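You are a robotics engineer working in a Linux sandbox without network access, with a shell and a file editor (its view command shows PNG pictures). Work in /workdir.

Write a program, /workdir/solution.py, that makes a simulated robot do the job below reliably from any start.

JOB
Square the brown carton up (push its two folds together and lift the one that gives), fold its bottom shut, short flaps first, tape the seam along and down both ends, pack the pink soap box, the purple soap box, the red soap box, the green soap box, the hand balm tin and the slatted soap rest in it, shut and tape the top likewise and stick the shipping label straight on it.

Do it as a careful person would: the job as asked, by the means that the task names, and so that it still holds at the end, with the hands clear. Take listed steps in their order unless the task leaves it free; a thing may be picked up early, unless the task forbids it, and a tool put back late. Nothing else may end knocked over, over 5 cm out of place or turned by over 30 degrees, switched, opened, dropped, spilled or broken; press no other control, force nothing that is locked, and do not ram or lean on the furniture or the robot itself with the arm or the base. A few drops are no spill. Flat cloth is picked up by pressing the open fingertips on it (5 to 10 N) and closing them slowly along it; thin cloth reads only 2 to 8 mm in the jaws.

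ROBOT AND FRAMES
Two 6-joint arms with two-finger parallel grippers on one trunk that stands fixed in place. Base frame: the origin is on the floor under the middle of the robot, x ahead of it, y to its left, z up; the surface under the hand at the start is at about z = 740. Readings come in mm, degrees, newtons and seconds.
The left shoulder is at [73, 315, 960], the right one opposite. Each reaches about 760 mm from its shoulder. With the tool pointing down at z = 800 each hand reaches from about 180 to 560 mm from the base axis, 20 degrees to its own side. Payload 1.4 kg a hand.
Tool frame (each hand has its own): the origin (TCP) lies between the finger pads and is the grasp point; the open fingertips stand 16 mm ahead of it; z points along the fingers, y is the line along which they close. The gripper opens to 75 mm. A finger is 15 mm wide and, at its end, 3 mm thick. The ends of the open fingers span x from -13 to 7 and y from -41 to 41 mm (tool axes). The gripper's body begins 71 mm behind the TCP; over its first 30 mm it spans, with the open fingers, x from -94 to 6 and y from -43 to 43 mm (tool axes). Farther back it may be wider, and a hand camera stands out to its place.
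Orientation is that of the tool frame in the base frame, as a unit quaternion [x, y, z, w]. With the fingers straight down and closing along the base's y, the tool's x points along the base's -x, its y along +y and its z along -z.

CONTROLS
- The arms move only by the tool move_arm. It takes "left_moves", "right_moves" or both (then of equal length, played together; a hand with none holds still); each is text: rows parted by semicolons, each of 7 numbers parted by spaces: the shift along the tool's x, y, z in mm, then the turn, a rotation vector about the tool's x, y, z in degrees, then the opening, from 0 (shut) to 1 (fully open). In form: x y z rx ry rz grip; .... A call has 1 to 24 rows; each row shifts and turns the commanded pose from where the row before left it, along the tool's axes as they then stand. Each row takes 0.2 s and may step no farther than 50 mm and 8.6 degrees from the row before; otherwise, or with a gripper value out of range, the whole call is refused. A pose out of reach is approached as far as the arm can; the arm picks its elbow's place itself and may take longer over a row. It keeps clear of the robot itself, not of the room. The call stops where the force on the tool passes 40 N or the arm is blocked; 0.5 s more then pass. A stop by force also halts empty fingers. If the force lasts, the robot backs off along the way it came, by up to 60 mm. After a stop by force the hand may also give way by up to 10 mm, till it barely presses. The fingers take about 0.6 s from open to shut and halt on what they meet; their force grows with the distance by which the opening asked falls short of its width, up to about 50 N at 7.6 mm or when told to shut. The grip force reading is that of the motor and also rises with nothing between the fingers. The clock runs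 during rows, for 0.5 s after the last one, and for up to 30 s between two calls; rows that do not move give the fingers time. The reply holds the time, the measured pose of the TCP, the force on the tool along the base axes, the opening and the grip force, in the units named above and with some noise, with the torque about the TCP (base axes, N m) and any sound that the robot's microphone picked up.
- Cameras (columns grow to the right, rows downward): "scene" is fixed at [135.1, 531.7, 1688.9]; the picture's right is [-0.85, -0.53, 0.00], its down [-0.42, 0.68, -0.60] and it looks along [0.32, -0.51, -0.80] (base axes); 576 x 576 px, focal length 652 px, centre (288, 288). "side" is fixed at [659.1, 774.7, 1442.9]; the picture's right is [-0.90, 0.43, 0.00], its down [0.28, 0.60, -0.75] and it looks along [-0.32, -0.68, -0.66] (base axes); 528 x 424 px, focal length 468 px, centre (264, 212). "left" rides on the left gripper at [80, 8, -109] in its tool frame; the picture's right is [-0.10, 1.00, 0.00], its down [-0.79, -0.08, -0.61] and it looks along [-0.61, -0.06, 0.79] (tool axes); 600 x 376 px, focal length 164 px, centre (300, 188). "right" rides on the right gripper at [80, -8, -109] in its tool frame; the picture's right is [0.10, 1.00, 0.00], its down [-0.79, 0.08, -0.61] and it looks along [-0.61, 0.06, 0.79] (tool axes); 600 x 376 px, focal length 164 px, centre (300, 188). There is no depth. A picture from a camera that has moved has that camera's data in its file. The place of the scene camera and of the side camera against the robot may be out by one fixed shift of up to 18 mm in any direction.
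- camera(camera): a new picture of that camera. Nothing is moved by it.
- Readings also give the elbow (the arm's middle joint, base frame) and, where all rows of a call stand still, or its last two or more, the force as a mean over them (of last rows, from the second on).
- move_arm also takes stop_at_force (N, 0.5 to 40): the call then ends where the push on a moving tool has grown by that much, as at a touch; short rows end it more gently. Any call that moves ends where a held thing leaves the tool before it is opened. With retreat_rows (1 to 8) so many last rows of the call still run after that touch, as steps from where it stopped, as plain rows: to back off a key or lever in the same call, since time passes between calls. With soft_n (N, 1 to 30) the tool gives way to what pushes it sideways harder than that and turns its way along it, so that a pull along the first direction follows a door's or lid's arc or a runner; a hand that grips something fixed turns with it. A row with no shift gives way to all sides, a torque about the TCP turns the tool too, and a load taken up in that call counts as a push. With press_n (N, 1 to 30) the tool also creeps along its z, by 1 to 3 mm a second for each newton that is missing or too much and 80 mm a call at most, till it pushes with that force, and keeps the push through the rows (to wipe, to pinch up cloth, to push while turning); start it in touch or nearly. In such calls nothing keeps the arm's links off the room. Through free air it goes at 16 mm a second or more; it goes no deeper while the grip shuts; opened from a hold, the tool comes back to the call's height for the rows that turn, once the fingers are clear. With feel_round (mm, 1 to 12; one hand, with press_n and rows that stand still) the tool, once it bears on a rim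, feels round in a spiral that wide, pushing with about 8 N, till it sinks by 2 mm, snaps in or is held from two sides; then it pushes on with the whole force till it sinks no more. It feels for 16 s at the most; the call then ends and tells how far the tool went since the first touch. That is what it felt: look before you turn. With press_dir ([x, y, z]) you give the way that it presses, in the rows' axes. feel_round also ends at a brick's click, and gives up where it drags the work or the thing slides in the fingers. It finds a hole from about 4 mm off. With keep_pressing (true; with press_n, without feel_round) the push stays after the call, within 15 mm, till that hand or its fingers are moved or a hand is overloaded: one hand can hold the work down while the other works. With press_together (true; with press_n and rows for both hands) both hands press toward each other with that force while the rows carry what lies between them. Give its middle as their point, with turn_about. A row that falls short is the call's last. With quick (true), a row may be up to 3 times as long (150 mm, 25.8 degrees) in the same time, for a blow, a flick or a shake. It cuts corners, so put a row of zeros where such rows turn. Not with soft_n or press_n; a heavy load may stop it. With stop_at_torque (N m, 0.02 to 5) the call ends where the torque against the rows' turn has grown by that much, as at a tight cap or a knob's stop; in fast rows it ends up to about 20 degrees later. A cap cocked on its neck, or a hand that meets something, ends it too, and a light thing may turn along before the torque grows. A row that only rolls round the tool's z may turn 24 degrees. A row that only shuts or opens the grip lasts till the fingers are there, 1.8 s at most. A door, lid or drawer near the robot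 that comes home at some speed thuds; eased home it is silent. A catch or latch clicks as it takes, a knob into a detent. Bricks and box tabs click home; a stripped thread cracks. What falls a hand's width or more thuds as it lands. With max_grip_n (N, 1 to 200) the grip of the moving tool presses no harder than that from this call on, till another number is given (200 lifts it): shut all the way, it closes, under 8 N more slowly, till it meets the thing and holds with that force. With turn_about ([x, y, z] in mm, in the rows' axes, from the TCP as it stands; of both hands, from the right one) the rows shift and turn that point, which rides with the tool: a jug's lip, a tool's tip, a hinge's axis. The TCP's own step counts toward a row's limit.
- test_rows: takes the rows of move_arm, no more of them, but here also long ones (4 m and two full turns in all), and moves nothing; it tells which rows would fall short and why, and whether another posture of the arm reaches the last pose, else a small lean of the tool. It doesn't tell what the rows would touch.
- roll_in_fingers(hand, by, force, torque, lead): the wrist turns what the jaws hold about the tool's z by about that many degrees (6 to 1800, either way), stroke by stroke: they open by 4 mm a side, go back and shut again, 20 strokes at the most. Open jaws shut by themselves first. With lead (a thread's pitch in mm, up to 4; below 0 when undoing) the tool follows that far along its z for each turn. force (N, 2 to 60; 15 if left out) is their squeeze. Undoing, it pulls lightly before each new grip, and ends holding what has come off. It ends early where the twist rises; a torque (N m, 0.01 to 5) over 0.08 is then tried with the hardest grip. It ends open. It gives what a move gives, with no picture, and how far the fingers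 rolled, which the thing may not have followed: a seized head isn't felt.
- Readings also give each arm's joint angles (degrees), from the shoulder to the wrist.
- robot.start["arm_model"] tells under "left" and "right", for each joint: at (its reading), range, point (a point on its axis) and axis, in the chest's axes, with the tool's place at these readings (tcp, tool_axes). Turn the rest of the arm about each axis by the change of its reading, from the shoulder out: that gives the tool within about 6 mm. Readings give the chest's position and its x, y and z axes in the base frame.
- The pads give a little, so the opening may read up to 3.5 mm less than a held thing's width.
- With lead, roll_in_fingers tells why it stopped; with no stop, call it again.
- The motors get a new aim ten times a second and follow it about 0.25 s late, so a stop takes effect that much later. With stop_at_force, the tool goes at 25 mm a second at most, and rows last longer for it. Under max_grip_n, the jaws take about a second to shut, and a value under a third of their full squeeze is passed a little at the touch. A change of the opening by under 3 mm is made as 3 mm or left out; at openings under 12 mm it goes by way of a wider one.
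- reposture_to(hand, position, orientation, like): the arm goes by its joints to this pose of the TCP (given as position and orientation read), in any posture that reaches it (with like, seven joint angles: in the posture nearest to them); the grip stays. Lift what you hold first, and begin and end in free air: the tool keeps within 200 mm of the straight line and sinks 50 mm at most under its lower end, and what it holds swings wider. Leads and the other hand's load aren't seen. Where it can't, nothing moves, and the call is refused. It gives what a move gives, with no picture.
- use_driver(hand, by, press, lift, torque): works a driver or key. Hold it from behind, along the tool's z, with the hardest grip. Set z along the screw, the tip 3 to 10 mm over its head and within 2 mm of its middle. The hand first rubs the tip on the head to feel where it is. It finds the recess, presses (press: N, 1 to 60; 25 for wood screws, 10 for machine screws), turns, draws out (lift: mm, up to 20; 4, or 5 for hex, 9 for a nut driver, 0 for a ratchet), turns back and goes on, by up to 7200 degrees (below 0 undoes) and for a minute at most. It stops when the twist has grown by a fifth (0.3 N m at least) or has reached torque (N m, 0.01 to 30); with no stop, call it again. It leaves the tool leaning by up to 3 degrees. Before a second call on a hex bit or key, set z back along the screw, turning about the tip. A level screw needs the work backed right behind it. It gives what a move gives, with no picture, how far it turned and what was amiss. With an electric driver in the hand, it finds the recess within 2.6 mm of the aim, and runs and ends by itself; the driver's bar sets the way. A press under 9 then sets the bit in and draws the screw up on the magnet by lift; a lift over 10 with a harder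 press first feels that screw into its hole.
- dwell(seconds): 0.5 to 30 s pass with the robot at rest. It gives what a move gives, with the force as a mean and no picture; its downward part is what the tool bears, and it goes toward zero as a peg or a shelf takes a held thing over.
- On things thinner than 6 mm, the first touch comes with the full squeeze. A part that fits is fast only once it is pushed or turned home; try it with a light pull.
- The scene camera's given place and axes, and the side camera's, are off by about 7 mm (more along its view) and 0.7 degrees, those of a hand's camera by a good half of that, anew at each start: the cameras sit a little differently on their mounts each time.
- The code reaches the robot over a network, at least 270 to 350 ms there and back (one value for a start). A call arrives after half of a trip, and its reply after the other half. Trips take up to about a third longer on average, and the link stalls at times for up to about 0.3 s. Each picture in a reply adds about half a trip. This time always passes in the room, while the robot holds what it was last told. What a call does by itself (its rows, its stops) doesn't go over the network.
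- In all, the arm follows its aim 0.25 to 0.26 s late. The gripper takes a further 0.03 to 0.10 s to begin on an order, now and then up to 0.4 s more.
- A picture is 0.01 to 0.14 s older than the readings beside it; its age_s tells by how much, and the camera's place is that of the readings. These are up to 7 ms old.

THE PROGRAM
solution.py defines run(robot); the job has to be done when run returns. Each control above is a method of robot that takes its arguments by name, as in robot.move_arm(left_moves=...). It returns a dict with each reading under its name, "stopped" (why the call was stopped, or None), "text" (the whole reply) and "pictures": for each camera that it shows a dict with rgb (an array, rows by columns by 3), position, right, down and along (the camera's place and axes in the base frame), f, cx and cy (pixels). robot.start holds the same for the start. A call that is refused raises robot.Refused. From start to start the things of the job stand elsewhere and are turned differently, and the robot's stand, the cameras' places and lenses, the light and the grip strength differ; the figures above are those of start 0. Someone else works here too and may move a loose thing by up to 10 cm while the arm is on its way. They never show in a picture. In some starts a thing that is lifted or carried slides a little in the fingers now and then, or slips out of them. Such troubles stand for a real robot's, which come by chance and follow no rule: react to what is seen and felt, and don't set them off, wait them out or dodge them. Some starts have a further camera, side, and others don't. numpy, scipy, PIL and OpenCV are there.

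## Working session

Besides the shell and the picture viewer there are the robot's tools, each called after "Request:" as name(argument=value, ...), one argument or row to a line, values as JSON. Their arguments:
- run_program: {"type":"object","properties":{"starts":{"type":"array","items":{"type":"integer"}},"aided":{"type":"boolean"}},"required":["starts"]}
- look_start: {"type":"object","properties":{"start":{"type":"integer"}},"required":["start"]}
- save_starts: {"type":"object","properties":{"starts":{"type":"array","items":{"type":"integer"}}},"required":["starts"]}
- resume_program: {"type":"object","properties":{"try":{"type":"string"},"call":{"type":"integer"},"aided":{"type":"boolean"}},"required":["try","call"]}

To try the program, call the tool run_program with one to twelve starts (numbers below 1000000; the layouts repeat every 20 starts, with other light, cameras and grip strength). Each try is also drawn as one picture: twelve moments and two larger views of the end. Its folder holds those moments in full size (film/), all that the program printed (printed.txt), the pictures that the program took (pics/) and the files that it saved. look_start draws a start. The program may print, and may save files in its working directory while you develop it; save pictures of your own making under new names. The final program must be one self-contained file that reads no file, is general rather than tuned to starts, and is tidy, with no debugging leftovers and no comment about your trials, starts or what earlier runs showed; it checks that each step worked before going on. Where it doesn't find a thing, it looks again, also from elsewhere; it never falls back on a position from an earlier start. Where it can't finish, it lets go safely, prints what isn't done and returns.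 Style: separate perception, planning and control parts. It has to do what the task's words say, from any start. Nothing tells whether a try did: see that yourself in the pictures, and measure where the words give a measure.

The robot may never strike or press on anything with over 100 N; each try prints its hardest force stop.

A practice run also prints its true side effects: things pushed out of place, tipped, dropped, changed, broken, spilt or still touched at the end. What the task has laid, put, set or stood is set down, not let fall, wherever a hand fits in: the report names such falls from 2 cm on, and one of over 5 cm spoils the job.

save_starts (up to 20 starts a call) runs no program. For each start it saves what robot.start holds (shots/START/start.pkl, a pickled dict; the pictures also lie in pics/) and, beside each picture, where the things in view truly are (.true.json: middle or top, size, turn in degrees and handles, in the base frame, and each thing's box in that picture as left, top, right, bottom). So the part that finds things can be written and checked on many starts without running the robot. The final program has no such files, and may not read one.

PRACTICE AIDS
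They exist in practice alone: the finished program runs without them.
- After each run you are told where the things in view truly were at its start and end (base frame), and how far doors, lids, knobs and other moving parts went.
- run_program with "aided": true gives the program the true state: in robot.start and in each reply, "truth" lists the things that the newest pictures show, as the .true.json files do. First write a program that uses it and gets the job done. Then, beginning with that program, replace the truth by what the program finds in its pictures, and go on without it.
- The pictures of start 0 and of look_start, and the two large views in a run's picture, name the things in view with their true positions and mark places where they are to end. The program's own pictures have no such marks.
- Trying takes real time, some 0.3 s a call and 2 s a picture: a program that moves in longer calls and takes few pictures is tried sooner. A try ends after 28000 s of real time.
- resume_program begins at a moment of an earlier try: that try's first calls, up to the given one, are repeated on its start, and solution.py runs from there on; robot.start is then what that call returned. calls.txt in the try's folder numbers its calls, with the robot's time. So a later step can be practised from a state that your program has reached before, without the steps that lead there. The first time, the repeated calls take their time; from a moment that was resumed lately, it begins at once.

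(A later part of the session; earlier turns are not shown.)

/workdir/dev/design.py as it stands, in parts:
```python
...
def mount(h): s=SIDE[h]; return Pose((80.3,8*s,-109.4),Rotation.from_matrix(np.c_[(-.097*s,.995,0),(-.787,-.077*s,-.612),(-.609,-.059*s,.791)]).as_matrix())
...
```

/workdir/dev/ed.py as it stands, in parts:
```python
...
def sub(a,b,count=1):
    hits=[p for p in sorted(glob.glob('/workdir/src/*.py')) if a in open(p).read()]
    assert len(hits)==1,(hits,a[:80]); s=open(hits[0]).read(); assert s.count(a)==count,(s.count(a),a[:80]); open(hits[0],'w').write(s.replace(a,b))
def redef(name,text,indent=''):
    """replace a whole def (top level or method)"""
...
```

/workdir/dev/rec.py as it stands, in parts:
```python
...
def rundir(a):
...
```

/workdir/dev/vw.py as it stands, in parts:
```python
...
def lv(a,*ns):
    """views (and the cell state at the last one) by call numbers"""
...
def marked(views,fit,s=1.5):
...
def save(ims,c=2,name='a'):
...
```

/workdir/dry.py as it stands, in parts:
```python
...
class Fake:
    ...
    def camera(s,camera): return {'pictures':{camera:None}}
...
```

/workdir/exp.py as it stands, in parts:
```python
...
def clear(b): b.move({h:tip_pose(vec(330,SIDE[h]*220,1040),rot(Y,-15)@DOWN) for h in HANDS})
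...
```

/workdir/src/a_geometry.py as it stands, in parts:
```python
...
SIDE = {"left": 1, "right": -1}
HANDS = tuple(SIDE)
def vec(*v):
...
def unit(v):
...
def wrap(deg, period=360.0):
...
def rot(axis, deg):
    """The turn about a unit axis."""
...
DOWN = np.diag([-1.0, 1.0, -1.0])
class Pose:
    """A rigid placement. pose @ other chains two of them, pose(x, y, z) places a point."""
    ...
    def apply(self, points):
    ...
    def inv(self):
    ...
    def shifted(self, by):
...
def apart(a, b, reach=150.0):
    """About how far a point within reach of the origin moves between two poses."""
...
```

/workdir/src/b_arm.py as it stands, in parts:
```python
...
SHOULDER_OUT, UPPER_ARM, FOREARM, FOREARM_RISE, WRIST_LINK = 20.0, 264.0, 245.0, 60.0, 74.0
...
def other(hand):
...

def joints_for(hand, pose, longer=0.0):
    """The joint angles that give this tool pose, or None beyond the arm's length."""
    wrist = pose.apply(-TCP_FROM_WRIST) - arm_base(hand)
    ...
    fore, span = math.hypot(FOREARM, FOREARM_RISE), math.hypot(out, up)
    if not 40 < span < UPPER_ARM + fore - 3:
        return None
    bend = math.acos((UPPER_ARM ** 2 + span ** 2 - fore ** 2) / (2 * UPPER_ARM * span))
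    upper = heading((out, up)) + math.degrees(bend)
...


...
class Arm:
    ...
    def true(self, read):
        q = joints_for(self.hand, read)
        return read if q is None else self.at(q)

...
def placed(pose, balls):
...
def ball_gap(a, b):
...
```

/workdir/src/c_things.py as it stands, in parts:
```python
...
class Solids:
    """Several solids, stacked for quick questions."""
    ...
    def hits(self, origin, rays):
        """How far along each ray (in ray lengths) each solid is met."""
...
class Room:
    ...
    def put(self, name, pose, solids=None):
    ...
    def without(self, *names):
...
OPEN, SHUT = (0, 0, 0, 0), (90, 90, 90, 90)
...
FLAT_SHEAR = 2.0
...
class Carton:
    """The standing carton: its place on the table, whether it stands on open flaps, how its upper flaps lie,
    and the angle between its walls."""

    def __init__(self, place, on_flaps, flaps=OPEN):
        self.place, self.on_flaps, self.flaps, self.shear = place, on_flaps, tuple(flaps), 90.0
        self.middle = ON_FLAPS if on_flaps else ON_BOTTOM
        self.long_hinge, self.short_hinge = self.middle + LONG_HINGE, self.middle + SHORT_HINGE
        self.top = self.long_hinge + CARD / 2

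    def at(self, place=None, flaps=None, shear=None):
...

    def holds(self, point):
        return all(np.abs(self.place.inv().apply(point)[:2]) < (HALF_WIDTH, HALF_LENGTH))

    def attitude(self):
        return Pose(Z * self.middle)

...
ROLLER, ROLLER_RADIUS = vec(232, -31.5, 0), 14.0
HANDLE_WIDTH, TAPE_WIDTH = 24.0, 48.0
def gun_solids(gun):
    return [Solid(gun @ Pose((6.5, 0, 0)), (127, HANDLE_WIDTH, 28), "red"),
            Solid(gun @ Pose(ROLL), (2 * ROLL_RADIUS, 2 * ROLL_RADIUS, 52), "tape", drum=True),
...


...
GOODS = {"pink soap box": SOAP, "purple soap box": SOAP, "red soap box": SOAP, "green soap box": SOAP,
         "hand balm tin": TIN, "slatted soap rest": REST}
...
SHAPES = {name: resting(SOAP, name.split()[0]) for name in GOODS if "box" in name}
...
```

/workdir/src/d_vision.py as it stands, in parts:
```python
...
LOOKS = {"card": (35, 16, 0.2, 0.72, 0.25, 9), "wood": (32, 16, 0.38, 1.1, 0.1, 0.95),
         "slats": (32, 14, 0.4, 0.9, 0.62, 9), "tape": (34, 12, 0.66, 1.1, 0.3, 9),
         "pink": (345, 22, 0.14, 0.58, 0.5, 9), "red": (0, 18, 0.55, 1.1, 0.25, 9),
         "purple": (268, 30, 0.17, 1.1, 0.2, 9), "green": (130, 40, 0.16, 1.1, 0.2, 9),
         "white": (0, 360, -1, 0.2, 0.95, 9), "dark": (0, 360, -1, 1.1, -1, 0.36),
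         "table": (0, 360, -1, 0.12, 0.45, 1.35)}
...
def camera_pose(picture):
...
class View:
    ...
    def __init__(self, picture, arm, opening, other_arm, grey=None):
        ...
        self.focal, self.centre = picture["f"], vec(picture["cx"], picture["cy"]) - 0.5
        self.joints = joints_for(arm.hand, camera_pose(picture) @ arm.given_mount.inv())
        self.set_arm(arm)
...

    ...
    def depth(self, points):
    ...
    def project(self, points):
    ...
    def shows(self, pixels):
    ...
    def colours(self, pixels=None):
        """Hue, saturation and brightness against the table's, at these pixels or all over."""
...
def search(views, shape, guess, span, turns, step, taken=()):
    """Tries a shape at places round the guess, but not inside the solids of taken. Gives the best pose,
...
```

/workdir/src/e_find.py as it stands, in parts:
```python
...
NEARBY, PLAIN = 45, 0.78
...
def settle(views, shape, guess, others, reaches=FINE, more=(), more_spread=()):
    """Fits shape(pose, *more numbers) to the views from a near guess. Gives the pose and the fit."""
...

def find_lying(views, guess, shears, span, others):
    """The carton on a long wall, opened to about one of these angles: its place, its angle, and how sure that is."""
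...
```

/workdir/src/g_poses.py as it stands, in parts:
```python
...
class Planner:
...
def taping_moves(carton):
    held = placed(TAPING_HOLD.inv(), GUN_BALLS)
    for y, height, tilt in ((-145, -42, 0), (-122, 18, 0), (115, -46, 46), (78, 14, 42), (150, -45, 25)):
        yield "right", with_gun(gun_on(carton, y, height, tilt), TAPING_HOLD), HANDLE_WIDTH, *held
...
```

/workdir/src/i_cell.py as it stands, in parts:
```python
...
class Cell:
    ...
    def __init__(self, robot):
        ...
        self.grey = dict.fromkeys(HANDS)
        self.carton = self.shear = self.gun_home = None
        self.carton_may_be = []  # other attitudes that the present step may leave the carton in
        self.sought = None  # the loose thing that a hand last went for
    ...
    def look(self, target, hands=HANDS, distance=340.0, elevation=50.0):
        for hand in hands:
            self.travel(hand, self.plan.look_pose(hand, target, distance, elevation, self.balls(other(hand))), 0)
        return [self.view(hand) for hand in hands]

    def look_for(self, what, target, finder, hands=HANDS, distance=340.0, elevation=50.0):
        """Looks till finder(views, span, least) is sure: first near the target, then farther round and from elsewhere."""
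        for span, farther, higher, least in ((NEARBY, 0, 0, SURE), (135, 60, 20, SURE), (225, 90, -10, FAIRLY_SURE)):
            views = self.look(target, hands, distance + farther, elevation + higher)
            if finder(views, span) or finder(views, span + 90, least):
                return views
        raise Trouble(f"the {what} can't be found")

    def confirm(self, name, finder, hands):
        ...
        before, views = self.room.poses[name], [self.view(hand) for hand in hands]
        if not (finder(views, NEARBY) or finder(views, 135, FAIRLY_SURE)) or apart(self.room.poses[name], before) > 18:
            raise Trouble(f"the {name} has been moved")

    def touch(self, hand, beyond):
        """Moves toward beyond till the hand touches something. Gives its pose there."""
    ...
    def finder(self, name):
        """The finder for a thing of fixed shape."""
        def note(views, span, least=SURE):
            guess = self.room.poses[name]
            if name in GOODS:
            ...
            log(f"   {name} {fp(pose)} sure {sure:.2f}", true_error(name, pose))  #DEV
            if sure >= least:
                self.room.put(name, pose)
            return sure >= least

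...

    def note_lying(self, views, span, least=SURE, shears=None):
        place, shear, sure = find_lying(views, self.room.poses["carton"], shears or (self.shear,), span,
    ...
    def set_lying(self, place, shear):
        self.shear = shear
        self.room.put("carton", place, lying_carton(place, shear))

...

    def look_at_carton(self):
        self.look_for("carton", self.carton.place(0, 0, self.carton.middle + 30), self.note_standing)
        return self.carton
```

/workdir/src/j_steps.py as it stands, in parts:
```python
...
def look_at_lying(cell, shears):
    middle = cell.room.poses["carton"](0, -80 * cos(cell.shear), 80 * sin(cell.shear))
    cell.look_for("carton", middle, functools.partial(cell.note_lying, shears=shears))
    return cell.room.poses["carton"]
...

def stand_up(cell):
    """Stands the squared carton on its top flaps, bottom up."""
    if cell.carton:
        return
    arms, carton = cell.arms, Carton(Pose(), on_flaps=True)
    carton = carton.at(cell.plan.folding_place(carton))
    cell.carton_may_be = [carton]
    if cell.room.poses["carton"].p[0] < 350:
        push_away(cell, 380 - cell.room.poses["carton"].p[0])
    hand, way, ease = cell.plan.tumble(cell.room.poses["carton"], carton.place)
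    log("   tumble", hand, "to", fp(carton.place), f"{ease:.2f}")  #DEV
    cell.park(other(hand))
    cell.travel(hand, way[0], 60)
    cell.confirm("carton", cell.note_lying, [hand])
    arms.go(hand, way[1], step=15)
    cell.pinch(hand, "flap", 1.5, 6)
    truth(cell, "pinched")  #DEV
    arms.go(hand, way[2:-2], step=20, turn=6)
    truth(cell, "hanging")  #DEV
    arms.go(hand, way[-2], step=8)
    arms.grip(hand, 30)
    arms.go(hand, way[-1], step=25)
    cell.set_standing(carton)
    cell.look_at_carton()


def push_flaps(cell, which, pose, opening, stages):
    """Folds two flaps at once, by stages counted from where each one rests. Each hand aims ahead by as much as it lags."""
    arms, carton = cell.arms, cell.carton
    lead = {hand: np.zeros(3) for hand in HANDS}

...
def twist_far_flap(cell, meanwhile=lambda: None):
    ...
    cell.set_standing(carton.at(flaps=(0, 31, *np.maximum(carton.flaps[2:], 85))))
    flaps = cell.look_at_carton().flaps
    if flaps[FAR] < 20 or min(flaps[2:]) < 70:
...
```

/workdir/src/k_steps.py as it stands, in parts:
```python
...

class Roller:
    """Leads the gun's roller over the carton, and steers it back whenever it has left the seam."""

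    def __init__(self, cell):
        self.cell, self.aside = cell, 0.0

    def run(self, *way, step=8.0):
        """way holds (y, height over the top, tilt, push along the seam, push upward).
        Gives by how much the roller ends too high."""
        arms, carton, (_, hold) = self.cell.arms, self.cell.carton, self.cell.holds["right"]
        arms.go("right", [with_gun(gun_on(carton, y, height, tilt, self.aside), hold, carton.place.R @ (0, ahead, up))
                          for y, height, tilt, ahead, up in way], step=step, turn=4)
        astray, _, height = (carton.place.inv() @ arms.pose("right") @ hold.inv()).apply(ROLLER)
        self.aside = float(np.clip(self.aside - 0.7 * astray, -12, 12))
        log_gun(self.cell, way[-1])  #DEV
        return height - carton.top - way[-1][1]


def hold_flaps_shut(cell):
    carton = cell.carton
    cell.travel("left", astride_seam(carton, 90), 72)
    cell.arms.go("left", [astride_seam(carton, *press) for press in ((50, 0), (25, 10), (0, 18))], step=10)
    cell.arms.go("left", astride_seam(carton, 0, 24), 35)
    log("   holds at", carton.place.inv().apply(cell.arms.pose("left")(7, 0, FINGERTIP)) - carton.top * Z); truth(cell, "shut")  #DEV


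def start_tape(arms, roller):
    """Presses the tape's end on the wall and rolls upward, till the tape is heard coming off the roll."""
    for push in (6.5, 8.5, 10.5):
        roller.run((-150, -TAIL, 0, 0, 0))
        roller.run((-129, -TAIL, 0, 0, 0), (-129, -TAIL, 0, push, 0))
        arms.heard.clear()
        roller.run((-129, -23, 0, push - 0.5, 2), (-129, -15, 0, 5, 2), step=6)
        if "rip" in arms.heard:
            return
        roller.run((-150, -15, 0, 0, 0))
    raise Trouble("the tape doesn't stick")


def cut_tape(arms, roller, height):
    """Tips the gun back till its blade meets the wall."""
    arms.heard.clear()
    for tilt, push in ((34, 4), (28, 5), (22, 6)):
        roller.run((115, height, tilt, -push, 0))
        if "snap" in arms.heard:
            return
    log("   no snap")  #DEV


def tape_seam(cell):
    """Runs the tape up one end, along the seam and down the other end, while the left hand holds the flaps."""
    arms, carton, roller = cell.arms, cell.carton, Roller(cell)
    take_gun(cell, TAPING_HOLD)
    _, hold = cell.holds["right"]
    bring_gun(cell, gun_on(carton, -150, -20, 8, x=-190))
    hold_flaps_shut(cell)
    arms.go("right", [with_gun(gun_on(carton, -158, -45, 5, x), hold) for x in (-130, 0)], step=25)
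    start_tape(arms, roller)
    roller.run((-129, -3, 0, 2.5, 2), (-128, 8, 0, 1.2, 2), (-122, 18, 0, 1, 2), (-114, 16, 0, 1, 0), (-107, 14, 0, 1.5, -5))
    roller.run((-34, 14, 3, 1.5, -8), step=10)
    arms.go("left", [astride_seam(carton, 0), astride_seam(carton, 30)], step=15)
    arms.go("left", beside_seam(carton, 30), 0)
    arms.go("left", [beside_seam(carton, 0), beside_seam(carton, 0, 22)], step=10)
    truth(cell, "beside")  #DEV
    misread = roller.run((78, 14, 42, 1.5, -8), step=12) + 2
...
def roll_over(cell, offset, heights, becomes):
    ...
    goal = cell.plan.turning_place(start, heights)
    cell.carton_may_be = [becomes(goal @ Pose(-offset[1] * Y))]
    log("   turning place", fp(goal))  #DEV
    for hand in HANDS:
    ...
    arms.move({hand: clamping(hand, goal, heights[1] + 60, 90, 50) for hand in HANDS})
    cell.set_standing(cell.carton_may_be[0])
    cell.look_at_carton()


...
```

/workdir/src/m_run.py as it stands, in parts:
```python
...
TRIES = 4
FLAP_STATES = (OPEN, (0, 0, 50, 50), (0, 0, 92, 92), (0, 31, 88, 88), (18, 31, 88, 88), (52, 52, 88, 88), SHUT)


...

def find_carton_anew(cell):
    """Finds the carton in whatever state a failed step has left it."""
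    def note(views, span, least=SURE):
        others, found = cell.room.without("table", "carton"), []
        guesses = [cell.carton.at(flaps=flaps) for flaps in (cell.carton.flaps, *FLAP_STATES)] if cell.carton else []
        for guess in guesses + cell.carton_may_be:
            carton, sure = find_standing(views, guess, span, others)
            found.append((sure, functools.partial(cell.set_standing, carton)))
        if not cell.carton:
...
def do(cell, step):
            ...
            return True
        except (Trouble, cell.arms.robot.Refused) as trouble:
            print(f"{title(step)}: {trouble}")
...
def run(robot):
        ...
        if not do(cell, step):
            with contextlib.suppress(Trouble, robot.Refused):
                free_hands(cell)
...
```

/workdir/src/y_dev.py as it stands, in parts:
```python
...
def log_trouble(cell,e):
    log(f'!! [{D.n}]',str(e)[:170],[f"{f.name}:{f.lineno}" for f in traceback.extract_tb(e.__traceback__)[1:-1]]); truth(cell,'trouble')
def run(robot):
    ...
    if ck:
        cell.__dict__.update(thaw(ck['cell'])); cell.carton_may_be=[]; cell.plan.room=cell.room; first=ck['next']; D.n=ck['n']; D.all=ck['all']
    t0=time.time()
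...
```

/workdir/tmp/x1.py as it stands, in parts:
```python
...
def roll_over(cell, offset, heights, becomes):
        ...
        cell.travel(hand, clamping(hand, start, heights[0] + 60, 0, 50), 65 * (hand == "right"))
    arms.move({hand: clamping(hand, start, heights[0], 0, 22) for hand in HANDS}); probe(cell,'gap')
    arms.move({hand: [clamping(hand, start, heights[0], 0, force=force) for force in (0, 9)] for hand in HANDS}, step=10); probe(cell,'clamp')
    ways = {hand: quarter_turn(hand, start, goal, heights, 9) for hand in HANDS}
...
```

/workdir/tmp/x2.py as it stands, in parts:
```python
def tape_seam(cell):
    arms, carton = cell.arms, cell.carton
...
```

```bash
cd /workdir && cat > tmp/e1.py <<'E'
exec(open('/workdir/dev/ed.py').read())
sub('(127, HANDLE_WIDTH, 28), "red")','(125, HANDLE_WIDTH, 26), "red")')
sub('''    for y, height, tilt in ((-145, -42, 0), (-122, 18, 0), (115, -46, 46), (78, 14, 42), (150, -45, 25)):''',
    '''    for y, height, tilt in ((-150, -42, 0), (-160, 50, 0), (122, -20, 49), (122, -46, 50), (130, 10, 43), (150, -45, 25)):''')
redef('look_pose','''    def look_pose(self, hand, target, distance, elevation, other_arm, bearing=45.0, roll=0.0):
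        """A pose from which the hand's camera sees the target past the fingers, about as asked if it can."""
        def pose(option):
            aside, rise, rolled, farther = option
            facing = rot(Z, -SIDE[hand] * (bearing + aside)) @ rot(Y, min(elevation + rise, 90) - 90)
            R = facing @ rot(Z, roll + rolled) @ rot(Y, 10) @ DOWN
            return Pose(target + facing @ Z * (distance + farther) - R @ self.arms[hand].mount.p, R)

        options = [option for option in itertools.product(range(-75, 76, 15), (-20, -10, 0, 10), (-30, 0, 30), (-40, 0, 60))
                   if ball_gap(placed(pose(option), (0, 0, -70, 110)), other_arm) > 20]
        option, _ = self.best(options, lambda o: [(hand, pose(o), 0)], but=(),
                              cost=lambda o: abs(o[0]) / 200 + abs(o[1]) / 80 + abs(o[2]) / 300 + abs(o[3]) / 400)
        return pose(option)
''',4)
sub('''        self.place, self.on_flaps, self.flaps, self.shear = place, on_flaps, tuple(flaps), 90.0
''','''        self.place, self.on_flaps, self.flaps, self.shear = place, on_flaps, tuple(flaps), 90.0
        self.taped = False
''')
sub('''    """The standing carton: its place on the table, whether it stands on open flaps, how its upper flaps lie,
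    and the angle between its walls."""''','''    """The standing carton: its place on the table, whether it stands on open flaps, how its upper flaps lie
    and whether they are taped, and the angle between its walls."""''')
redef('Roller','''class Roller:
    """Leads the gun's roller over the carton, and steers it back whenever it has left the seam.
    A point of its way is (y, height over the top, tilt, push along the seam, push upward)."""

    def __init__(self, cell):
        self.cell, self.aside, self.higher = cell, 0.0, 0.0

    def run(self, *way, step=8.0):
        """Gives the y and the height that the roller has got to."""
        arms, carton, (_, hold) = self.cell.arms, self.cell.carton, self.cell.holds["right"]
        arms.go("right", [with_gun(gun_on(carton, y, height + self.higher, tilt, self.aside), hold,
                                   carton.place.R @ (0, ahead, up)) for y, height, tilt, ahead, up in way], step=step, turn=4)
        astray, y, height = (carton.place.inv() @ arms.pose("right") @ hold.inv()).apply(ROLLER)
        self.aside = float(np.clip(self.aside - 0.7 * astray, -15, 15))
        log_gun(self.cell, np.array(way[-1]))  #DEV
        return y, height - carton.top

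    def hover(self, y, height):
        self.higher += height - self.run((y, height, 0, 0, 0), step=20)[1]

    def urge(self, point, nudge, arrived):
        """Runs to the point, and on by nudges (y, height) till the roller, which trails far behind, has arrived."""
        for count in range(5):
            if arrived(*self.run(vec(*point) + count * vec(*nudge, 0, 0, 0))):
                return
        raise Trouble("the roller is stuck")
''')
redef('start_tape','''def start_tape(arms, roller):
    """Presses the tape's end on the wall and rolls upward, till the tape is heard coming off the roll."""
    for push in (6.5, 8.5, 10.5):
        roller.hover(-150, -TAIL)
        roller.run((-150, -TAIL, 0, 0, 0), (-129, -TAIL, 0, 0, 0), (-129, -TAIL, 0, push, 0))
        arms.heard.clear()
        roller.run((-129, -23, 0, push - 0.5, 2), (-129, -15, 0, 5, 2), step=6)
        if arms.heard[-1:] == ["rip"]:
            return
        roller.run((-150, -15, 0, 0, 0))
    raise Trouble("the tape doesn't stick")


def tape_over_top(cell, roller):
    """Round the first edge and along the seam. The left hand makes way once the tape holds the flaps."""
    arms, carton = cell.arms, cell.carton
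    roller.run((-129, -3, 0, 2.5, 2), (-128, 8, 0, 1.2, 2))
    roller.urge((-125, 18, 0, 1, 2), (0, 6), lambda y, height: height > 13)
    roller.urge((-104, 15, 0, 1.5, -3), (8, 1), lambda y, height: y > -108)
    roller.run((-90, 14, 0, 1.5, -8), (-65, 14, 1, 1.5, -8), step=10)
    roller.urge((-34, 14, 3, 1.5, -8), (8, 0), lambda y, height: y > -45)
    arms.go("left", [astride_seam(carton, 0), astride_seam(carton, 30)], step=15)
    arms.go("left", beside_seam(carton, 30), 0)
    arms.go("left", [beside_seam(carton, 0), beside_seam(carton, 0, 22)], step=10)
    for y, tilt in ((5, 17), (45, 30), (90, 42)):
        roller.run((y, 14, tilt, 1.5, -8), step=12)


def tape_down_end(arms, roller):
    """Round the last edge and down the wall, with the gun tilted so far that its blade stays clear."""
    roller.urge((122, 13, 43, 1.5, -3), (7, 0), lambda y, height: y > 127 or height < 3)
    if roller.run((126, -6, 45, 0, -2), (118, -18, 49, -3, -2))[1] > -5:
        raise Trouble("the roller is stuck")
    unrolled = len(arms.heard)
    roller.urge((115, -TAIL, 50, -5, -1.5), (0, -4), lambda y, height: height < 4 - TAIL)
    if "snap" in arms.heard or "rip" not in arms.heard[unrolled:]:
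        raise Trouble("the tape didn't go on in one strip")
''')
redef('cut_tape','''def cut_tape(arms, roller):
    """Tips the gun back till its blade meets the wall, and takes it away."""
    for tilt, push in ((36, 4), (29, 5), (22, 6)):
        if "snap" not in arms.heard:
            roller.run((115, -TAIL - 2, tilt, -push, 0))
    roller.run((150, -TAIL, 25, 0, 0), step=25)
''')
redef('tape_seam','''def sight_gun(cell):
    """Holds the gun up at the start of the seam, and sees with the other hand how it sits in the fingers."""
    arms, (_, hold) = cell.arms, cell.holds["right"]
    for _ in range(2):
        gun = gun_on(cell.carton, -160, 50, 0)
        bring_gun(cell, gun)
        cell.travel("left", cell.plan.look_pose("left", gun(170, 0, 0), 290, 15, cell.balls("right"),
                                                80 - cell.carton.place.yaw, 75), 0)
        (view,) = cell.confirm("carton", cell.note_standing, ["left"])
        seen, sure = find_held_gun(view, arms.pose("right") @ hold.inv(), hold.p, cell.carton)
        log_gun(cell, f"seen {cell.carton.place.shifted(Z * cell.carton.top).inv().apply(seen.apply(ROLLER))} sure {sure:.2f}")  #DEV
        if sure < FAIRLY_SURE:
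            raise Trouble("the gun can't be made out in the fingers")
        hold = seen.inv() @ arms.pose("right")
        cell.hold("right", "gun", hold)
        if apart(seen, gun) < 30:
            return


def run_tape(cell):
    arms, roller = cell.arms, Roller(cell)
    take_gun(cell, TAPING_HOLD)
    sight_gun(cell)
    hold_flaps_shut(cell)
    start_tape(arms, roller)
    arms.heard.clear()
    tape_over_top(cell, roller)
    tape_down_end(arms, roller)
    cut_tape(arms, roller)
    cell.carton.taped = True
    arms.go("left", [beside_seam(cell.carton, 0), beside_seam(cell.carton, 45)], step=25)
    cell.set_standing(cell.carton.at(flaps=SHUT))
    cell.park("left")
    lay_gun(cell, cell.room.poses["gun"])


def tape_seam(cell):
    """Runs one strip of tape up one end, along the seam and down the other end, while the left hand holds the flaps."""
    if not cell.carton.taped:
        run_tape(cell)
    views = cell.look_at_carton()
    log("   tape", np.round(tape_contrast(views, cell.carton) * 100))  #DEV
    if min(cell.carton.flaps[:2]) < 72 or tape_contrast(views, cell.carton).min() < 0.06:
        cell.carton.taped = False
        raise Trouble("the tape doesn't cover the seam")
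''')
sub('''            raise Trouble(f"the {name} has been moved")
''','''            raise Trouble(f"the {name} has been moved")
        return views
''')
redef('look_at_carton','''    def look_at_carton(self):
        return self.look_for("carton", self.carton.place(0, 0, self.carton.middle + 30), self.note_standing)

    def look_at_flaps(self):
        self.look_at_carton()
        return self.carton.flaps
''',4)
import glob
for f in glob.glob('/workdir/src/*.py'):
    s=open(f).read(); open(f,'w').write(s.replace('cell.look_at_carton().flaps','cell.look_at_flaps()'))
sub('''def find_lying(views''','''def tape_contrast(views, carton):
    """For spots along the seam: by how much more its colour is saturated there than on the flaps beside it."""
    spots = carton.place.apply([[(x, y, carton.top) for x in (-9, 9, -52, 52)] for y in range(-96, 97, 16)])
    contrasts = []
    for view in views:
        pixels = view.project(spots)
        saturation = np.where(view.shows(pixels), view.colours(pixels)[..., 1], np.nan)
        contrasts.append(saturation[:, :2].mean(axis=1) - saturation[:, 2:].mean(axis=1))
    return np.nan_to_num(np.fmax.reduce(contrasts), nan=1.0)


def find_lying(views''')
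E
python3 tmp/e1.py && ./mk && cat dev/ed.py && python3 - <<'E'
exec(open('dev/vw.py').read())
import re
for s in (54,51,40,42,44,45,47,55,56,57):
    d=rundir(f'80_{s}'); ns=[(int(re.search(r'v(\d+)_(.)',f).group(1)),pickle.load(open(f,'rb'))['step']) for f in sorted(glob.glob(d+'/v*.pkl'))]
    for i in range(1,len(ns)-1):
        if ns[i][1]=='tape_seam' and ns[i+1][1]!='tape_seam':
            V,c=lv(f'80_{s}',ns[i-1][0],ns[i][0]); _,c=lv(f'80_{s}',ns[i+1][0]); C=c['carton']
            print(s,ns[i][0],*[np.round(tape_contrast([v],C)*100).astype(int) for v in V])
E
```

```text
Traceback (most recent call last):
  File "/workdir/tmp/e1.py", line 5, in <module>
    redef('look_pose','''    def look_pose(self, hand, target, distance, elevation, other_arm, bearing=45.0, roll=0.0):
    ~~~~~^^^^^^^^^^^^^^^^^^^^^^^^^^^^^^^^^^^^^^^^^^^^^^^^^^^^^^^^^^^^^^^^^^^^^^^^^^^^^^^^^^^^^^^^^^^^^^^^^^^^^^^^^^^^^^
  File "<string>", line 8, in redef
TypeError: can only concatenate str (not "int") to str
```

```bash
cd /workdir && cat dev/ed.py && sed -i "s/^''',4)/''','    ')/; /^sub('(127, HANDLE/d" tmp/e1.py && python3 - <<'E'
s=open('/workdir/tmp/e1.py').read()
a=s.index("sub('''    for y, height, tilt in ((-145"); b=s.index("redef('look_pose'")
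open('/workdir/tmp/e1.py','w').write(s[:a]+s[b:])
E
python3 tmp/e1.py && ./mk && python3 - <<'E'
exec(open('dev/vw.py').read())
import re
for s in (54,51,40,42,44,45,47,55,56,57):
    d=rundir(f'80_{s}'); ns=[(int(re.search(r'v(\d+)_(.)',f).group(1)),pickle.load(open(f,'rb'))['step']) for f in sorted(glob.glob(d+'/v*.pkl'))]
    for i in range(1,len(ns)-1):
        if ns[i][1]=='tape_seam' and ns[i+1][1]!='tape_seam':
            V,c=lv(f'80_{s}',ns[i-1][0],ns[i][0]); _,c=lv(f'80_{s}',ns[i+1][0]); C=c['carton']
            print(s,ns[i][0],*[np.round(tape_contrast([v],C)*100).astype(int) for v in V])
E
```

```text
import glob
def sub(a,b,count=1):
    hits=[p for p in sorted(glob.glob('/workdir/src/*.py')) if a in open(p).read()]
    assert len(hits)==1,(hits,a[:80]); s=open(hits[0]).read(); assert s.count(a)==count,(s.count(a),a[:80]); open(hits[0],'w').write(s.replace(a,b))
def redef(name,text,indent=''):
    """replace a whole def (top level or method)"""
    import re
    pat=re.compile(r'^'+indent+r'(?:def|class) '+name+r'[(:].*?(?=\n+'+(r'    (?:def |@)|\n\n\n\S|\Z' if indent else r'\S|\n*\Z')+')',re.S|re.M)
    hits=[p for p in sorted(glob.glob('/workdir/src/*.py')) if pat.search(open(p).read())]
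    assert len(hits)==1,(hits,name); s=open(hits[0]).read(); open(hits[0],'w').write(pat.sub(lambda m:text.strip('\n'),s,1))
54 246 [22  1  0  0  1  0 -1  0  2  0  0 34 42] [23  1  0 -1  0 -1 -1  0  1  1 -1 25 33]
51 231 [37 38 39 38 39 40 40 40 41 40 41 41 43] [31 31 33 31 33 33 33 33 35 35 35 36 36]
40 246 [ 39 100 100 100 100 100 100 100 100 100 100 100 100] [34 34 35 36 37 12  0  1  1  2  1  1  0]
40 514 [38 38 39 40 42 41 42 42 43 43 43 43 45] [35 35 35 36 36 36 36 37 37 38 38 39 38]
42 232 [38 36 38 38 38 39 39 38 40 40 41 42 43] [31 32 31 30 31 32 32 32 35 37 39 39 40]
42 524 [38 38 40 40 41 39 42 43 42 42 43 42 44] [29 30 33 33 35 35 36 36 36 36 36 36 37]
44 237 [35 37 37 36 38 38 37 39 39 38 40 40 41] [26 25 26 27 27 29 28 29 30 30 29 30 28]
45 286 [39 38 39 39 42 43 40 41 41 42 42 43 45] [35 35 36 36 36 35 36 36 37 37 38 38 37]
47 243 [35 35 36 36 37 39 38 39 39 40 41 43 43] [33 34 34 34 34 35 35 36 36 36 38 37 37]
47 530 [37 37 38 38 39 40 40 40 41 41 42 42 43] [34 33 35 35 34 35 35 36 36 37 38 38 37]
55 234 [40 40 40 40 40 40 39 41 41 42 43 43 44] [32 31 31 30 31 32 32 33 35 36 38 37 37]
56 242 [38 38 38 39 38 38 40 40 41 41 42 43 43] [31 31 31 29 29 29 28 28 30 30 32 31 32]
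56 528 [39 38 39 41 40 40 42 41 42 42 43 43 43] [28 30 29 31 31 31 32 32 31 31 32 32 33]
57 242 [38 36 37 37 38 38 38 40 40 40 41 41 41] [30 29 31 31 31 32 33 33 34 33 35 35 35]
57 529 [37 37 38 39 39 39 40 40 40 42 42 41 41] [30 29 31 33 33 33 34 34 34 35 36 35 35]
```

```bash
cd /workdir
cat > tmp/e1.py <<'E'
exec(open('/workdir/dev/ed.py').read())
sub('.min() < 0.06:','.min() < 0.15:')
sub('''def joints_for(hand, pose, longer=0.0):
    """The joint angles that give this tool pose, or None beyond the arm's length."""''','''def joints_for(hand, pose, longer=0.0, reached=False):
    """The joint angles that give this tool pose; None beyond the arm's length, unless it is known to be reached."""''')
sub('''    if not 40 < span < UPPER_ARM + fore - 3:
        return None
    bend = math.acos((UPPER_ARM ** 2 + span ** 2 - fore ** 2) / (2 * UPPER_ARM * span))''','''    if not (reached or 40 < span < UPPER_ARM + fore - 3):
        return None
    bend = math.acos(min(1, (UPPER_ARM ** 2 + span ** 2 - fore ** 2) / (2 * UPPER_ARM * span)))''')
sub('''        q = joints_for(self.hand, read)
        return read if q is None else self.at(q)''','''        return self.at(joints_for(self.hand, read, reached=True))''')
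sub('''camera_pose(picture) @ arm.given_mount.inv())''','''camera_pose(picture) @ arm.given_mount.inv(), reached=True)''')
sub('''    def holds(self, point):''','''    def variants(self):
        """The ways in which a step that was broken off may have left the flaps."""
        states = [SHUT] if self.taped else [self.flaps, OPEN, (0, 0, 50, 50), (0, 0, 92, 92), (0, 31, 88, 88),
                                            (18, 31, 88, 88), (52, 52, 88, 88), SHUT]
        return [self.at(flaps=flaps) for flaps in states]

    def holds(self, point):''')
sub('''    def attitude(self):
        return Pose(Z * self.middle, rot(X''','''    def variants(self):
        return [self]

    def attitude(self):
        return Pose(Z * self.middle, rot(X''')
sub('''FLAP_STATES = (OPEN, (0, 0, 50, 50), (0, 0, 92, 92), (0, 31, 88, 88), (18, 31, 88, 88), (52, 52, 88, 88), SHUT)
''','')
redef('find_carton_anew','''def find_carton_anew(cell):
    """Finds the carton in whatever state a failed step has left it."""
    def note(views, span):
        guesses = cell.carton.variants() if cell.carton else []
        return cell.note_carton(views, span, guesses + cell.carton_may_be, (FLAT_SHEAR, 20, 40, 65, 88) if cell.shear else ())

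    cell.look_for("carton", cell.room.poses["carton"](0, 0, 80), note, distance=380)
''')
redef('note_lying','''    def note_carton(self, views, span, standing=(), shears=()):
        """Keeps what fits best: one of the standing cartons, or the lying one opened to about one of the angles."""
        others, found = self.room.without("table", "carton"), []
        for guess in standing:
            carton, sure = find_standing(views, guess, span, others)
            log(f"   standing {type(guess).__name__[6:]} {fp(carton.place)} flaps {np.round(carton.flaps)} sh {carton.shear:.1f} sure {sure:.2f}")  #DEV
            found.append((sure, functools.partial(self.set_standing, carton)))
        if shears:
            place, shear, sure = find_lying(views, self.room.poses["carton"], shears, span, others)
            log(f"   lying {fp(place)} shear {shear:.0f} sure {sure:.2f}")  #DEV
            found.append((sure, functools.partial(self.set_lying, place, shear)))
        sure, keep = max(found, key=lambda result: result[0])
        if sure >= SURE:
            keep()
        truth(self, None)  #DEV
        return sure >= SURE

    def note_lying(self, views, span):
        return self.note_carton(views, span, shears=(self.shear,))
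''','    ')
sub('''        self.shear = shear
        self.room.put("carton", place, lying''','''        self.carton, self.shear = None, shear
        self.room.put("carton", place, lying''')
redef('note_standing','''    def note_standing(self, views, span):
        return self.note_carton(views, span, [self.carton])
''','    ')
redef('look_at_carton','''    def look_at_carton(self, *or_else):
        """Looks at the standing carton, which is as it was last set, or else like one of the others."""
        finder = functools.partial(self.note_carton, standing=[self.carton, *or_else])
        return self.look_for("carton", self.carton.place(0, 0, self.carton.middle + 30), finder)
''','    ')
redef('look_for','''    def look_for(self, what, target, finder, hands=HANDS, distance=340.0, elevation=50.0):
        """Looks till finder(views, span) is sure: first near the target, then farther round and from elsewhere."""
        for span, farther, higher in ((NEARBY, 0, 0), (135, 60, 20), (180, 90, -10)):
            views = self.look(target, hands, distance + farther, elevation + higher)
            if finder(views, span) or finder(views, span + 90):
                return views
        raise Trouble(f"the {what} can't be found")
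''','    ')
sub('finder(views, 135, FAIRLY_SURE))','finder(views, 135))')
sub('''def note(views, span, least=SURE):
            guess''','''def note(views, span):
            guess''')
sub('''            if sure >= least:
                self.room.put(name, pose)
            return sure >= least''','''            if sure >= SURE:
                self.room.put(name, pose)
            return sure >= SURE''')
sub('functools.partial(cell.note_lying, shears=shears)','functools.partial(cell.note_carton, shears=shears)')
sub('''        self.carton = self.shear = self.gun_home = None
''','''        self.carton = self.gun_home = None
        self.shear = None  # how far the carton is open, as long as it may be lying
''')
redef('stand_up','''def stand_up(cell):
    """Stands the squared carton on its top flaps, bottom up."""
    if not cell.carton:
        square_up(cell)
        tumble(cell)
    cell.shear = None


def tumble(cell):
    arms, carton = cell.arms, Carton(Pose(), on_flaps=True)
    carton = carton.at(cell.plan.folding_place(carton))
    if cell.room.poses["carton"].p[0] < 350:
        push_away(cell, 380 - cell.room.poses["carton"].p[0])
    hand, way, ease = cell.plan.tumble(cell.room.poses["carton"], carton.place)
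    log("   tumble", hand, "to", fp(carton.place), f"{ease:.2f}")  #DEV
    cell.park(other(hand))
    cell.travel(hand, way[0], 60)
    cell.confirm("carton", cell.note_lying, [hand])
    arms.go(hand, way[1], step=15)
    cell.pinch(hand, "flap", 1.5, 6)
    truth(cell, "pinched")  #DEV
    cell.carton_may_be = [carton]
    arms.go(hand, way[2:-2], step=20, turn=6)
    truth(cell, "hanging")  #DEV
    arms.go(hand, way[-2], step=8)
    arms.grip(hand, 30)
    arms.go(hand, way[-1], step=25)
    cell.set_standing(carton)
    cell.look_at_carton()
''')
sub('''    cell.carton_may_be = [becomes(goal @ Pose(-offset[1] * Y))]
''','''    turned, unturned = becomes(goal @ Pose(-offset[1] * Y)), cell.carton.at(goal @ Pose(-offset[0] * Y))
''')
sub('''    arms.move({hand: clamping(hand, start, heights[0], 0, 22) for hand in HANDS})
''','''    cell.carton_may_be = [turned, unturned]
    arms.move({hand: clamping(hand, start, heights[0], 0, 22) for hand in HANDS})
''')
sub('''    cell.set_standing(cell.carton_may_be[0])
    cell.look_at_carton()
''','''    cell.set_standing(turned)
    cell.look_at_carton(unturned)
    if type(cell.carton) is not type(turned):
        raise Trouble("the carton didn't turn with the fingers")
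''')
sub('''        except (Trouble, cell.arms.robot.Refused) as trouble:''','''        except Exception as trouble:''')
sub('''with contextlib.suppress(Trouble, robot.Refused):''','''with contextlib.suppress(Exception):''')
sub('''    log(f'!! [{D.n}]',str(e)[:170],''','''    if type(e) is SystemError: raise e
    log(f'!! [{D.n}]',repr(e)[:170],''')
sub('''cell.carton_may_be=[]; cell.plan.room''','''cell.carton_may_be=[]; cell.carton and cell.carton.__dict__.setdefault('taped',False); cell.shear=None if ck['next']>2 else cell.shear; cell.plan.room''')
E
python3 tmp/e1.py && ./mk && cat > tmp/tg.py <<'E'
exec(open('dev/vw.py').read())
import re
for s in sys.argv[1:]:
    d=rundir(s); o={}
    for f in sorted(glob.glob(d+'/v*_l.pkl')):
        c=pickle.load(open(f,'rb')); n=int(re.search(r'v(\d+)_',f).group(1))
        if not c['step'].startswith('pack'): continue
        name=c['step'][9:]; (v,),cs=lv(s,n); T=true_pose(name,v.truth); room=cs['room']
        if T is None or name not in room.solids or cs['holds']['left']: continue
        g=room.poses[name]
        if np.linalg.norm(T.p[:2]-g.p[:2])>25 or (cs['carton'].holds(g.p)): continue
        P,sure=find_item([v],room,name,g,45); o.setdefault(name.split()[0],[]).append(f"{n}:{sure:.2f}/{np.linalg.norm(P.p[:2]-T.p[:2]):.0f}")
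    print(s,' | '.join(k+' '+' '.join(x[:3]) for k,x in o.items()))
E
python3 tmp/tg.py 80_40 80_42 80_44 80_45 80_47 80_55 80_56 80_57
```

```text
80_40 pink 311:1.00/2 | purple 326:0.99/3 | red 340:0.94/2 | green 354:1.00/2 | hand 367:0.97/2 | slatted 382:0.79/2
80_42 pink 294:0.85/4 | purple 309:0.97/3 321:1.00/4 | red 335:0.98/4 | green 350:0.94/3 | hand 363:1.00/6 | slatted 387:0.00/7 391:0.71/5
80_44 pink 300:1.00/3 311:1.00/1 | purple 326:0.44/1 335:0.00/1 340:0.48/1
80_45 pink 375:0.93/1 | purple 394:0.98/2 397:0.00/2 401:0.85/1 | red 415:1.00/1 | green 430:0.95/0
80_47 pink 305:0.88/1 316:1.00/2 | purple 330:1.00/1 341:0.99/2 | red 355:0.96/1 | green 370:0.88/1 | hand 384:1.00/0 | slatted 398:0.96/1
80_55 pink 297:0.76/2 | purple 314:1.00/3 317:0.83/3 321:0.83/4
80_56 pink 304:1.00/6 315:1.00/6 | purple 330:1.00/7 341:1.00/6 | red 355:0.95/6 | green 369:1.00/6 | hand 382:1.00/7 | slatted 396:0.82/7
80_57 pink 305:0.99/3 316:1.00/2 | purple 331:1.00/3 342:1.00/3 | red 355:0.98/1 | green 369:0.94/1 | hand 383:0.97/1 | slatted 398:0.84/2
```

```bash
cd /workdir && ./lg 80 44 '== 12 ' | grep -v TRUE | head -40 | cut -c1-170; cat > tmp/t3.py <<'E'
exec(open('dev/vw.py').read())
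ims=[]
for s,n,name in (('80_44',326,'purple soap box'),('80_44',335,'purple soap box'),('80_44',340,'purple soap box'),('80_42',387,'slatted soap rest'),('80_45',397,'purple soap box'),('80_40',382,'slatted soap rest')):
    (v,),cs=lv(s,n); room=cs['room']; P,f=settle([v],SHAPES[name],room.poses[name],room.without('table',name))
    print(s,n,f.share,len(f.agrees)); ims+=[marked([v],f,1.4)[0][:400,140:700]]
save(ims,3)
E
python3 tmp/t3.py
```

```text
#### 080_start44
== 12 find_goods [290] t=598.6 real 797
 pink soap box (505,585,-69.4) sure 0.98 err [2.5 -0.4 -0.4] z26
 purple soap box (420,558,-71.6) sure 0.90 err [1.7 -0.4 -0.6] z26
 red soap box (540,477,-73.5) sure 1.00 err [1.9 -0.9 -0.5] z26
 green soap box (454,450,-75.3) sure 0.79 err [1.9 0.4 -0.3] z26
 hand balm tin (572,383,-72.6) sure 1.00 err [1.8 -0 -0.6] z23
 slatted soap rest (471,367,-72.4) sure 0.60 err [-16.7 27.4 -0.4] z20
== 13 pack the pink soap box [296] t=613.5 real 814
 pick pink soap box -8.25
 astray left 20
 pink soap box (506,584,-69.4) sure 1.00 err [2.8 -0.8 -0.4] z26
 pink soap box (329,511,19.4) sure 1.00 err [-1.2 0.2 0.4] z15
 pink soap box (370,-1,64.4) sure 0.70 err [-4.6 -9.2 -0.6] z23
== 14 pack the purple soap box [322] t=668.0 real 890
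 pick purple soap box 1.00
 purple soap box (418,557,-71.0) sure 0.44 err [-0.1 -1.4 -0 ] z26
 purple soap box (407,587,-70.6) sure 0.44 err [-10.8 29 0.4] z26
!! [326] the purple soap box has been moved ['step:2161', 'pack:2153', 'pick_up:2117', 'lower_fingers:1942', 'look:2113']
 purple soap box (419,558,-71.6) sure 1.00 err [1.4 0.2 -0.6] z26
 anew [7.9 7.9 6.1 5.8 5.1 5 3.8 3.9] (394,47,-24.6) [0 0 -1 1]
 pick purple soap box 1.00
 purple soap box (417,557,-71.1) sure 0.48 err [-0.7 -0.5 -0.1] z26
 purple soap box (407,588,-71.2) sure 0.42 err [-11.5 30 -0.2] z26
!! [340] the purple soap box has been moved ['step:2161', 'pack:2153', 'pick_up:2117', 'lower_fingers:1942', 'look:2113']
 purple soap box (419,558,-71.4) sure 1.00 err [1.2 0.2 -0.4] z26
 anew [7.9 7.9 6.3 6 5 5.1 3.8 3.9] (394,47,-24.5) [0 0 -1 1]
 pick purple soap box 1.00
 purple soap box (407,588,-71.2) sure 0.48 err [-10.8 29.5 -0.2] z26
 purple soap box (407,588,-71.0) sure 0.50 err [-10.9 29.5 -0 ] z26
!! [355] the purple soap box has been moved ['step:2161', 'pack:2153', 'pick_up:2117', 'lower_fingers:1942', 'look:2113']
 purple soap box (420,558,-71.5) sure 1.00 err [1.5 -0.3 -0.5] z26
 anew [7.6 7.8 6.1 5.8 5.2 5.1 3.9 3.9] (394,47,-24.6) [0 0 -1 1]
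 pick purple soap box 1.00
 purple soap box (408,587,-71.3) sure 0.52 err [-10.5 29.1 -0.3] z26
 purple soap box (407,587,-71.3) sure 0.51 err [-10.6 29.2 -0.3] z26
!! [370] the purple soap box has been moved ['step:2161', 'pack:2153', 'pick_up:2117', 'lower_fingers:1942', 'look:2113']
!! GAVE UP
80_44 326 0.4444444444444444 72
80_44 335 0.0 0
80_44 340 0.48 75
80_42 387 0.0 0
80_45 397 0.0 0
80_40 382 0.7857142857142857 84
```

View /workdir/tmp/a.png

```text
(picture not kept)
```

```bash
cd /workdir && cat > tmp/t4.py <<'E'
exec(open('dev/vw.py').read())
import re
S={}
for s in (40,42,44,45,47,55,56,57):
    d=rundir(f'80_{s}')
    for f in sorted(glob.glob(d+'/v*_l.pkl')):
        c=pickle.load(open(f,'rb')); n=int(re.search(r'v(\d+)_',f).group(1))
        if not c['step'].startswith(('pack','find')): continue
        (v,),cs=lv(f'80_{s}',n); room=cs['room']
        for name in list(GOODS)[:4]:
            T=true_pose(name,v.truth)
            if T is None or name not in room.solids or np.linalg.norm(T.p[:2]-room.poses[name].p[:2])>8 or cs['carton'].holds(T.p): continue
            P=room.poses[name]; ob=Solids(room.without('table',name,'robot'))
            for pt,nrm in (((41,0,15),X),((-41,0,15),-X),((0,27,15),Y),((0,-27,15),-Y),((33,15,31),Z)):
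                p=P(*pt); ray=p-v.camera.p
                if -(P.R@nrm)@unit(ray)>.35 and np.linalg.norm(ray)<300 and v.depth(p)>40 and v.shows(v.project(p)[None])[0] and ob.hits(v.camera.p,ray[None]).min()>1:
                    S.setdefault((name,nrm[2]),[]).append(v.colours(v.project(p)[None,None])[0,0])
for k,x in sorted(S.items()):
    x=np.array(x); h0=LOOKS[k[0].split()[0]][0]; x[:,0]=h0+wrap(x[:,0]-h0); x[:,1:]*=100
    print(k,len(x),*[np.percentile(x[:,i],(3,15,50,85,97)).round() for i in range(3)])
E
python3 tmp/t4.py
```

```text
('green soap box', np.float64(-0.0)) 28 [ 89.  98. 104. 115. 122.] [26. 32. 48. 59. 67.] [28. 36. 54. 70. 91.]
('green soap box', np.float64(1.0)) 23 [-23.  27.  48. 107. 110.] [ 4.  4.  9. 25. 28.] [ 84.  97. 140. 166. 167.]
('pink soap box', np.float64(-0.0)) 10 [343. 343. 346. 350. 351.] [41. 42. 48. 58. 60.] [ 66.  72.  91. 118. 120.]
('pink soap box', np.float64(1.0)) 14 [343. 344. 348. 366. 375.] [ 9. 11. 37. 43. 44.] [103. 110. 128. 160. 167.]
('purple soap box', np.float64(-0.0)) 22 [272. 273. 280. 307. 314.] [43. 47. 67. 80. 85.] [22. 24. 45. 89. 92.]
('purple soap box', np.float64(1.0)) 20 [268. 269. 276. 348. 393.] [ 7.  8. 31. 50. 56.] [ 74.  83.  97. 129. 141.]
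('red soap box', np.float64(-0.0)) 22 [-8. -7. -4. -2.  1.] [78. 87. 92. 97. 98.] [ 47.  57.  70.  98. 113.]
('red soap box', np.float64(1.0)) 20 [-32. -23.   7.  19.  46.] [ 4.  4. 10. 57. 68.] [ 98. 114. 158. 167. 167.]
```

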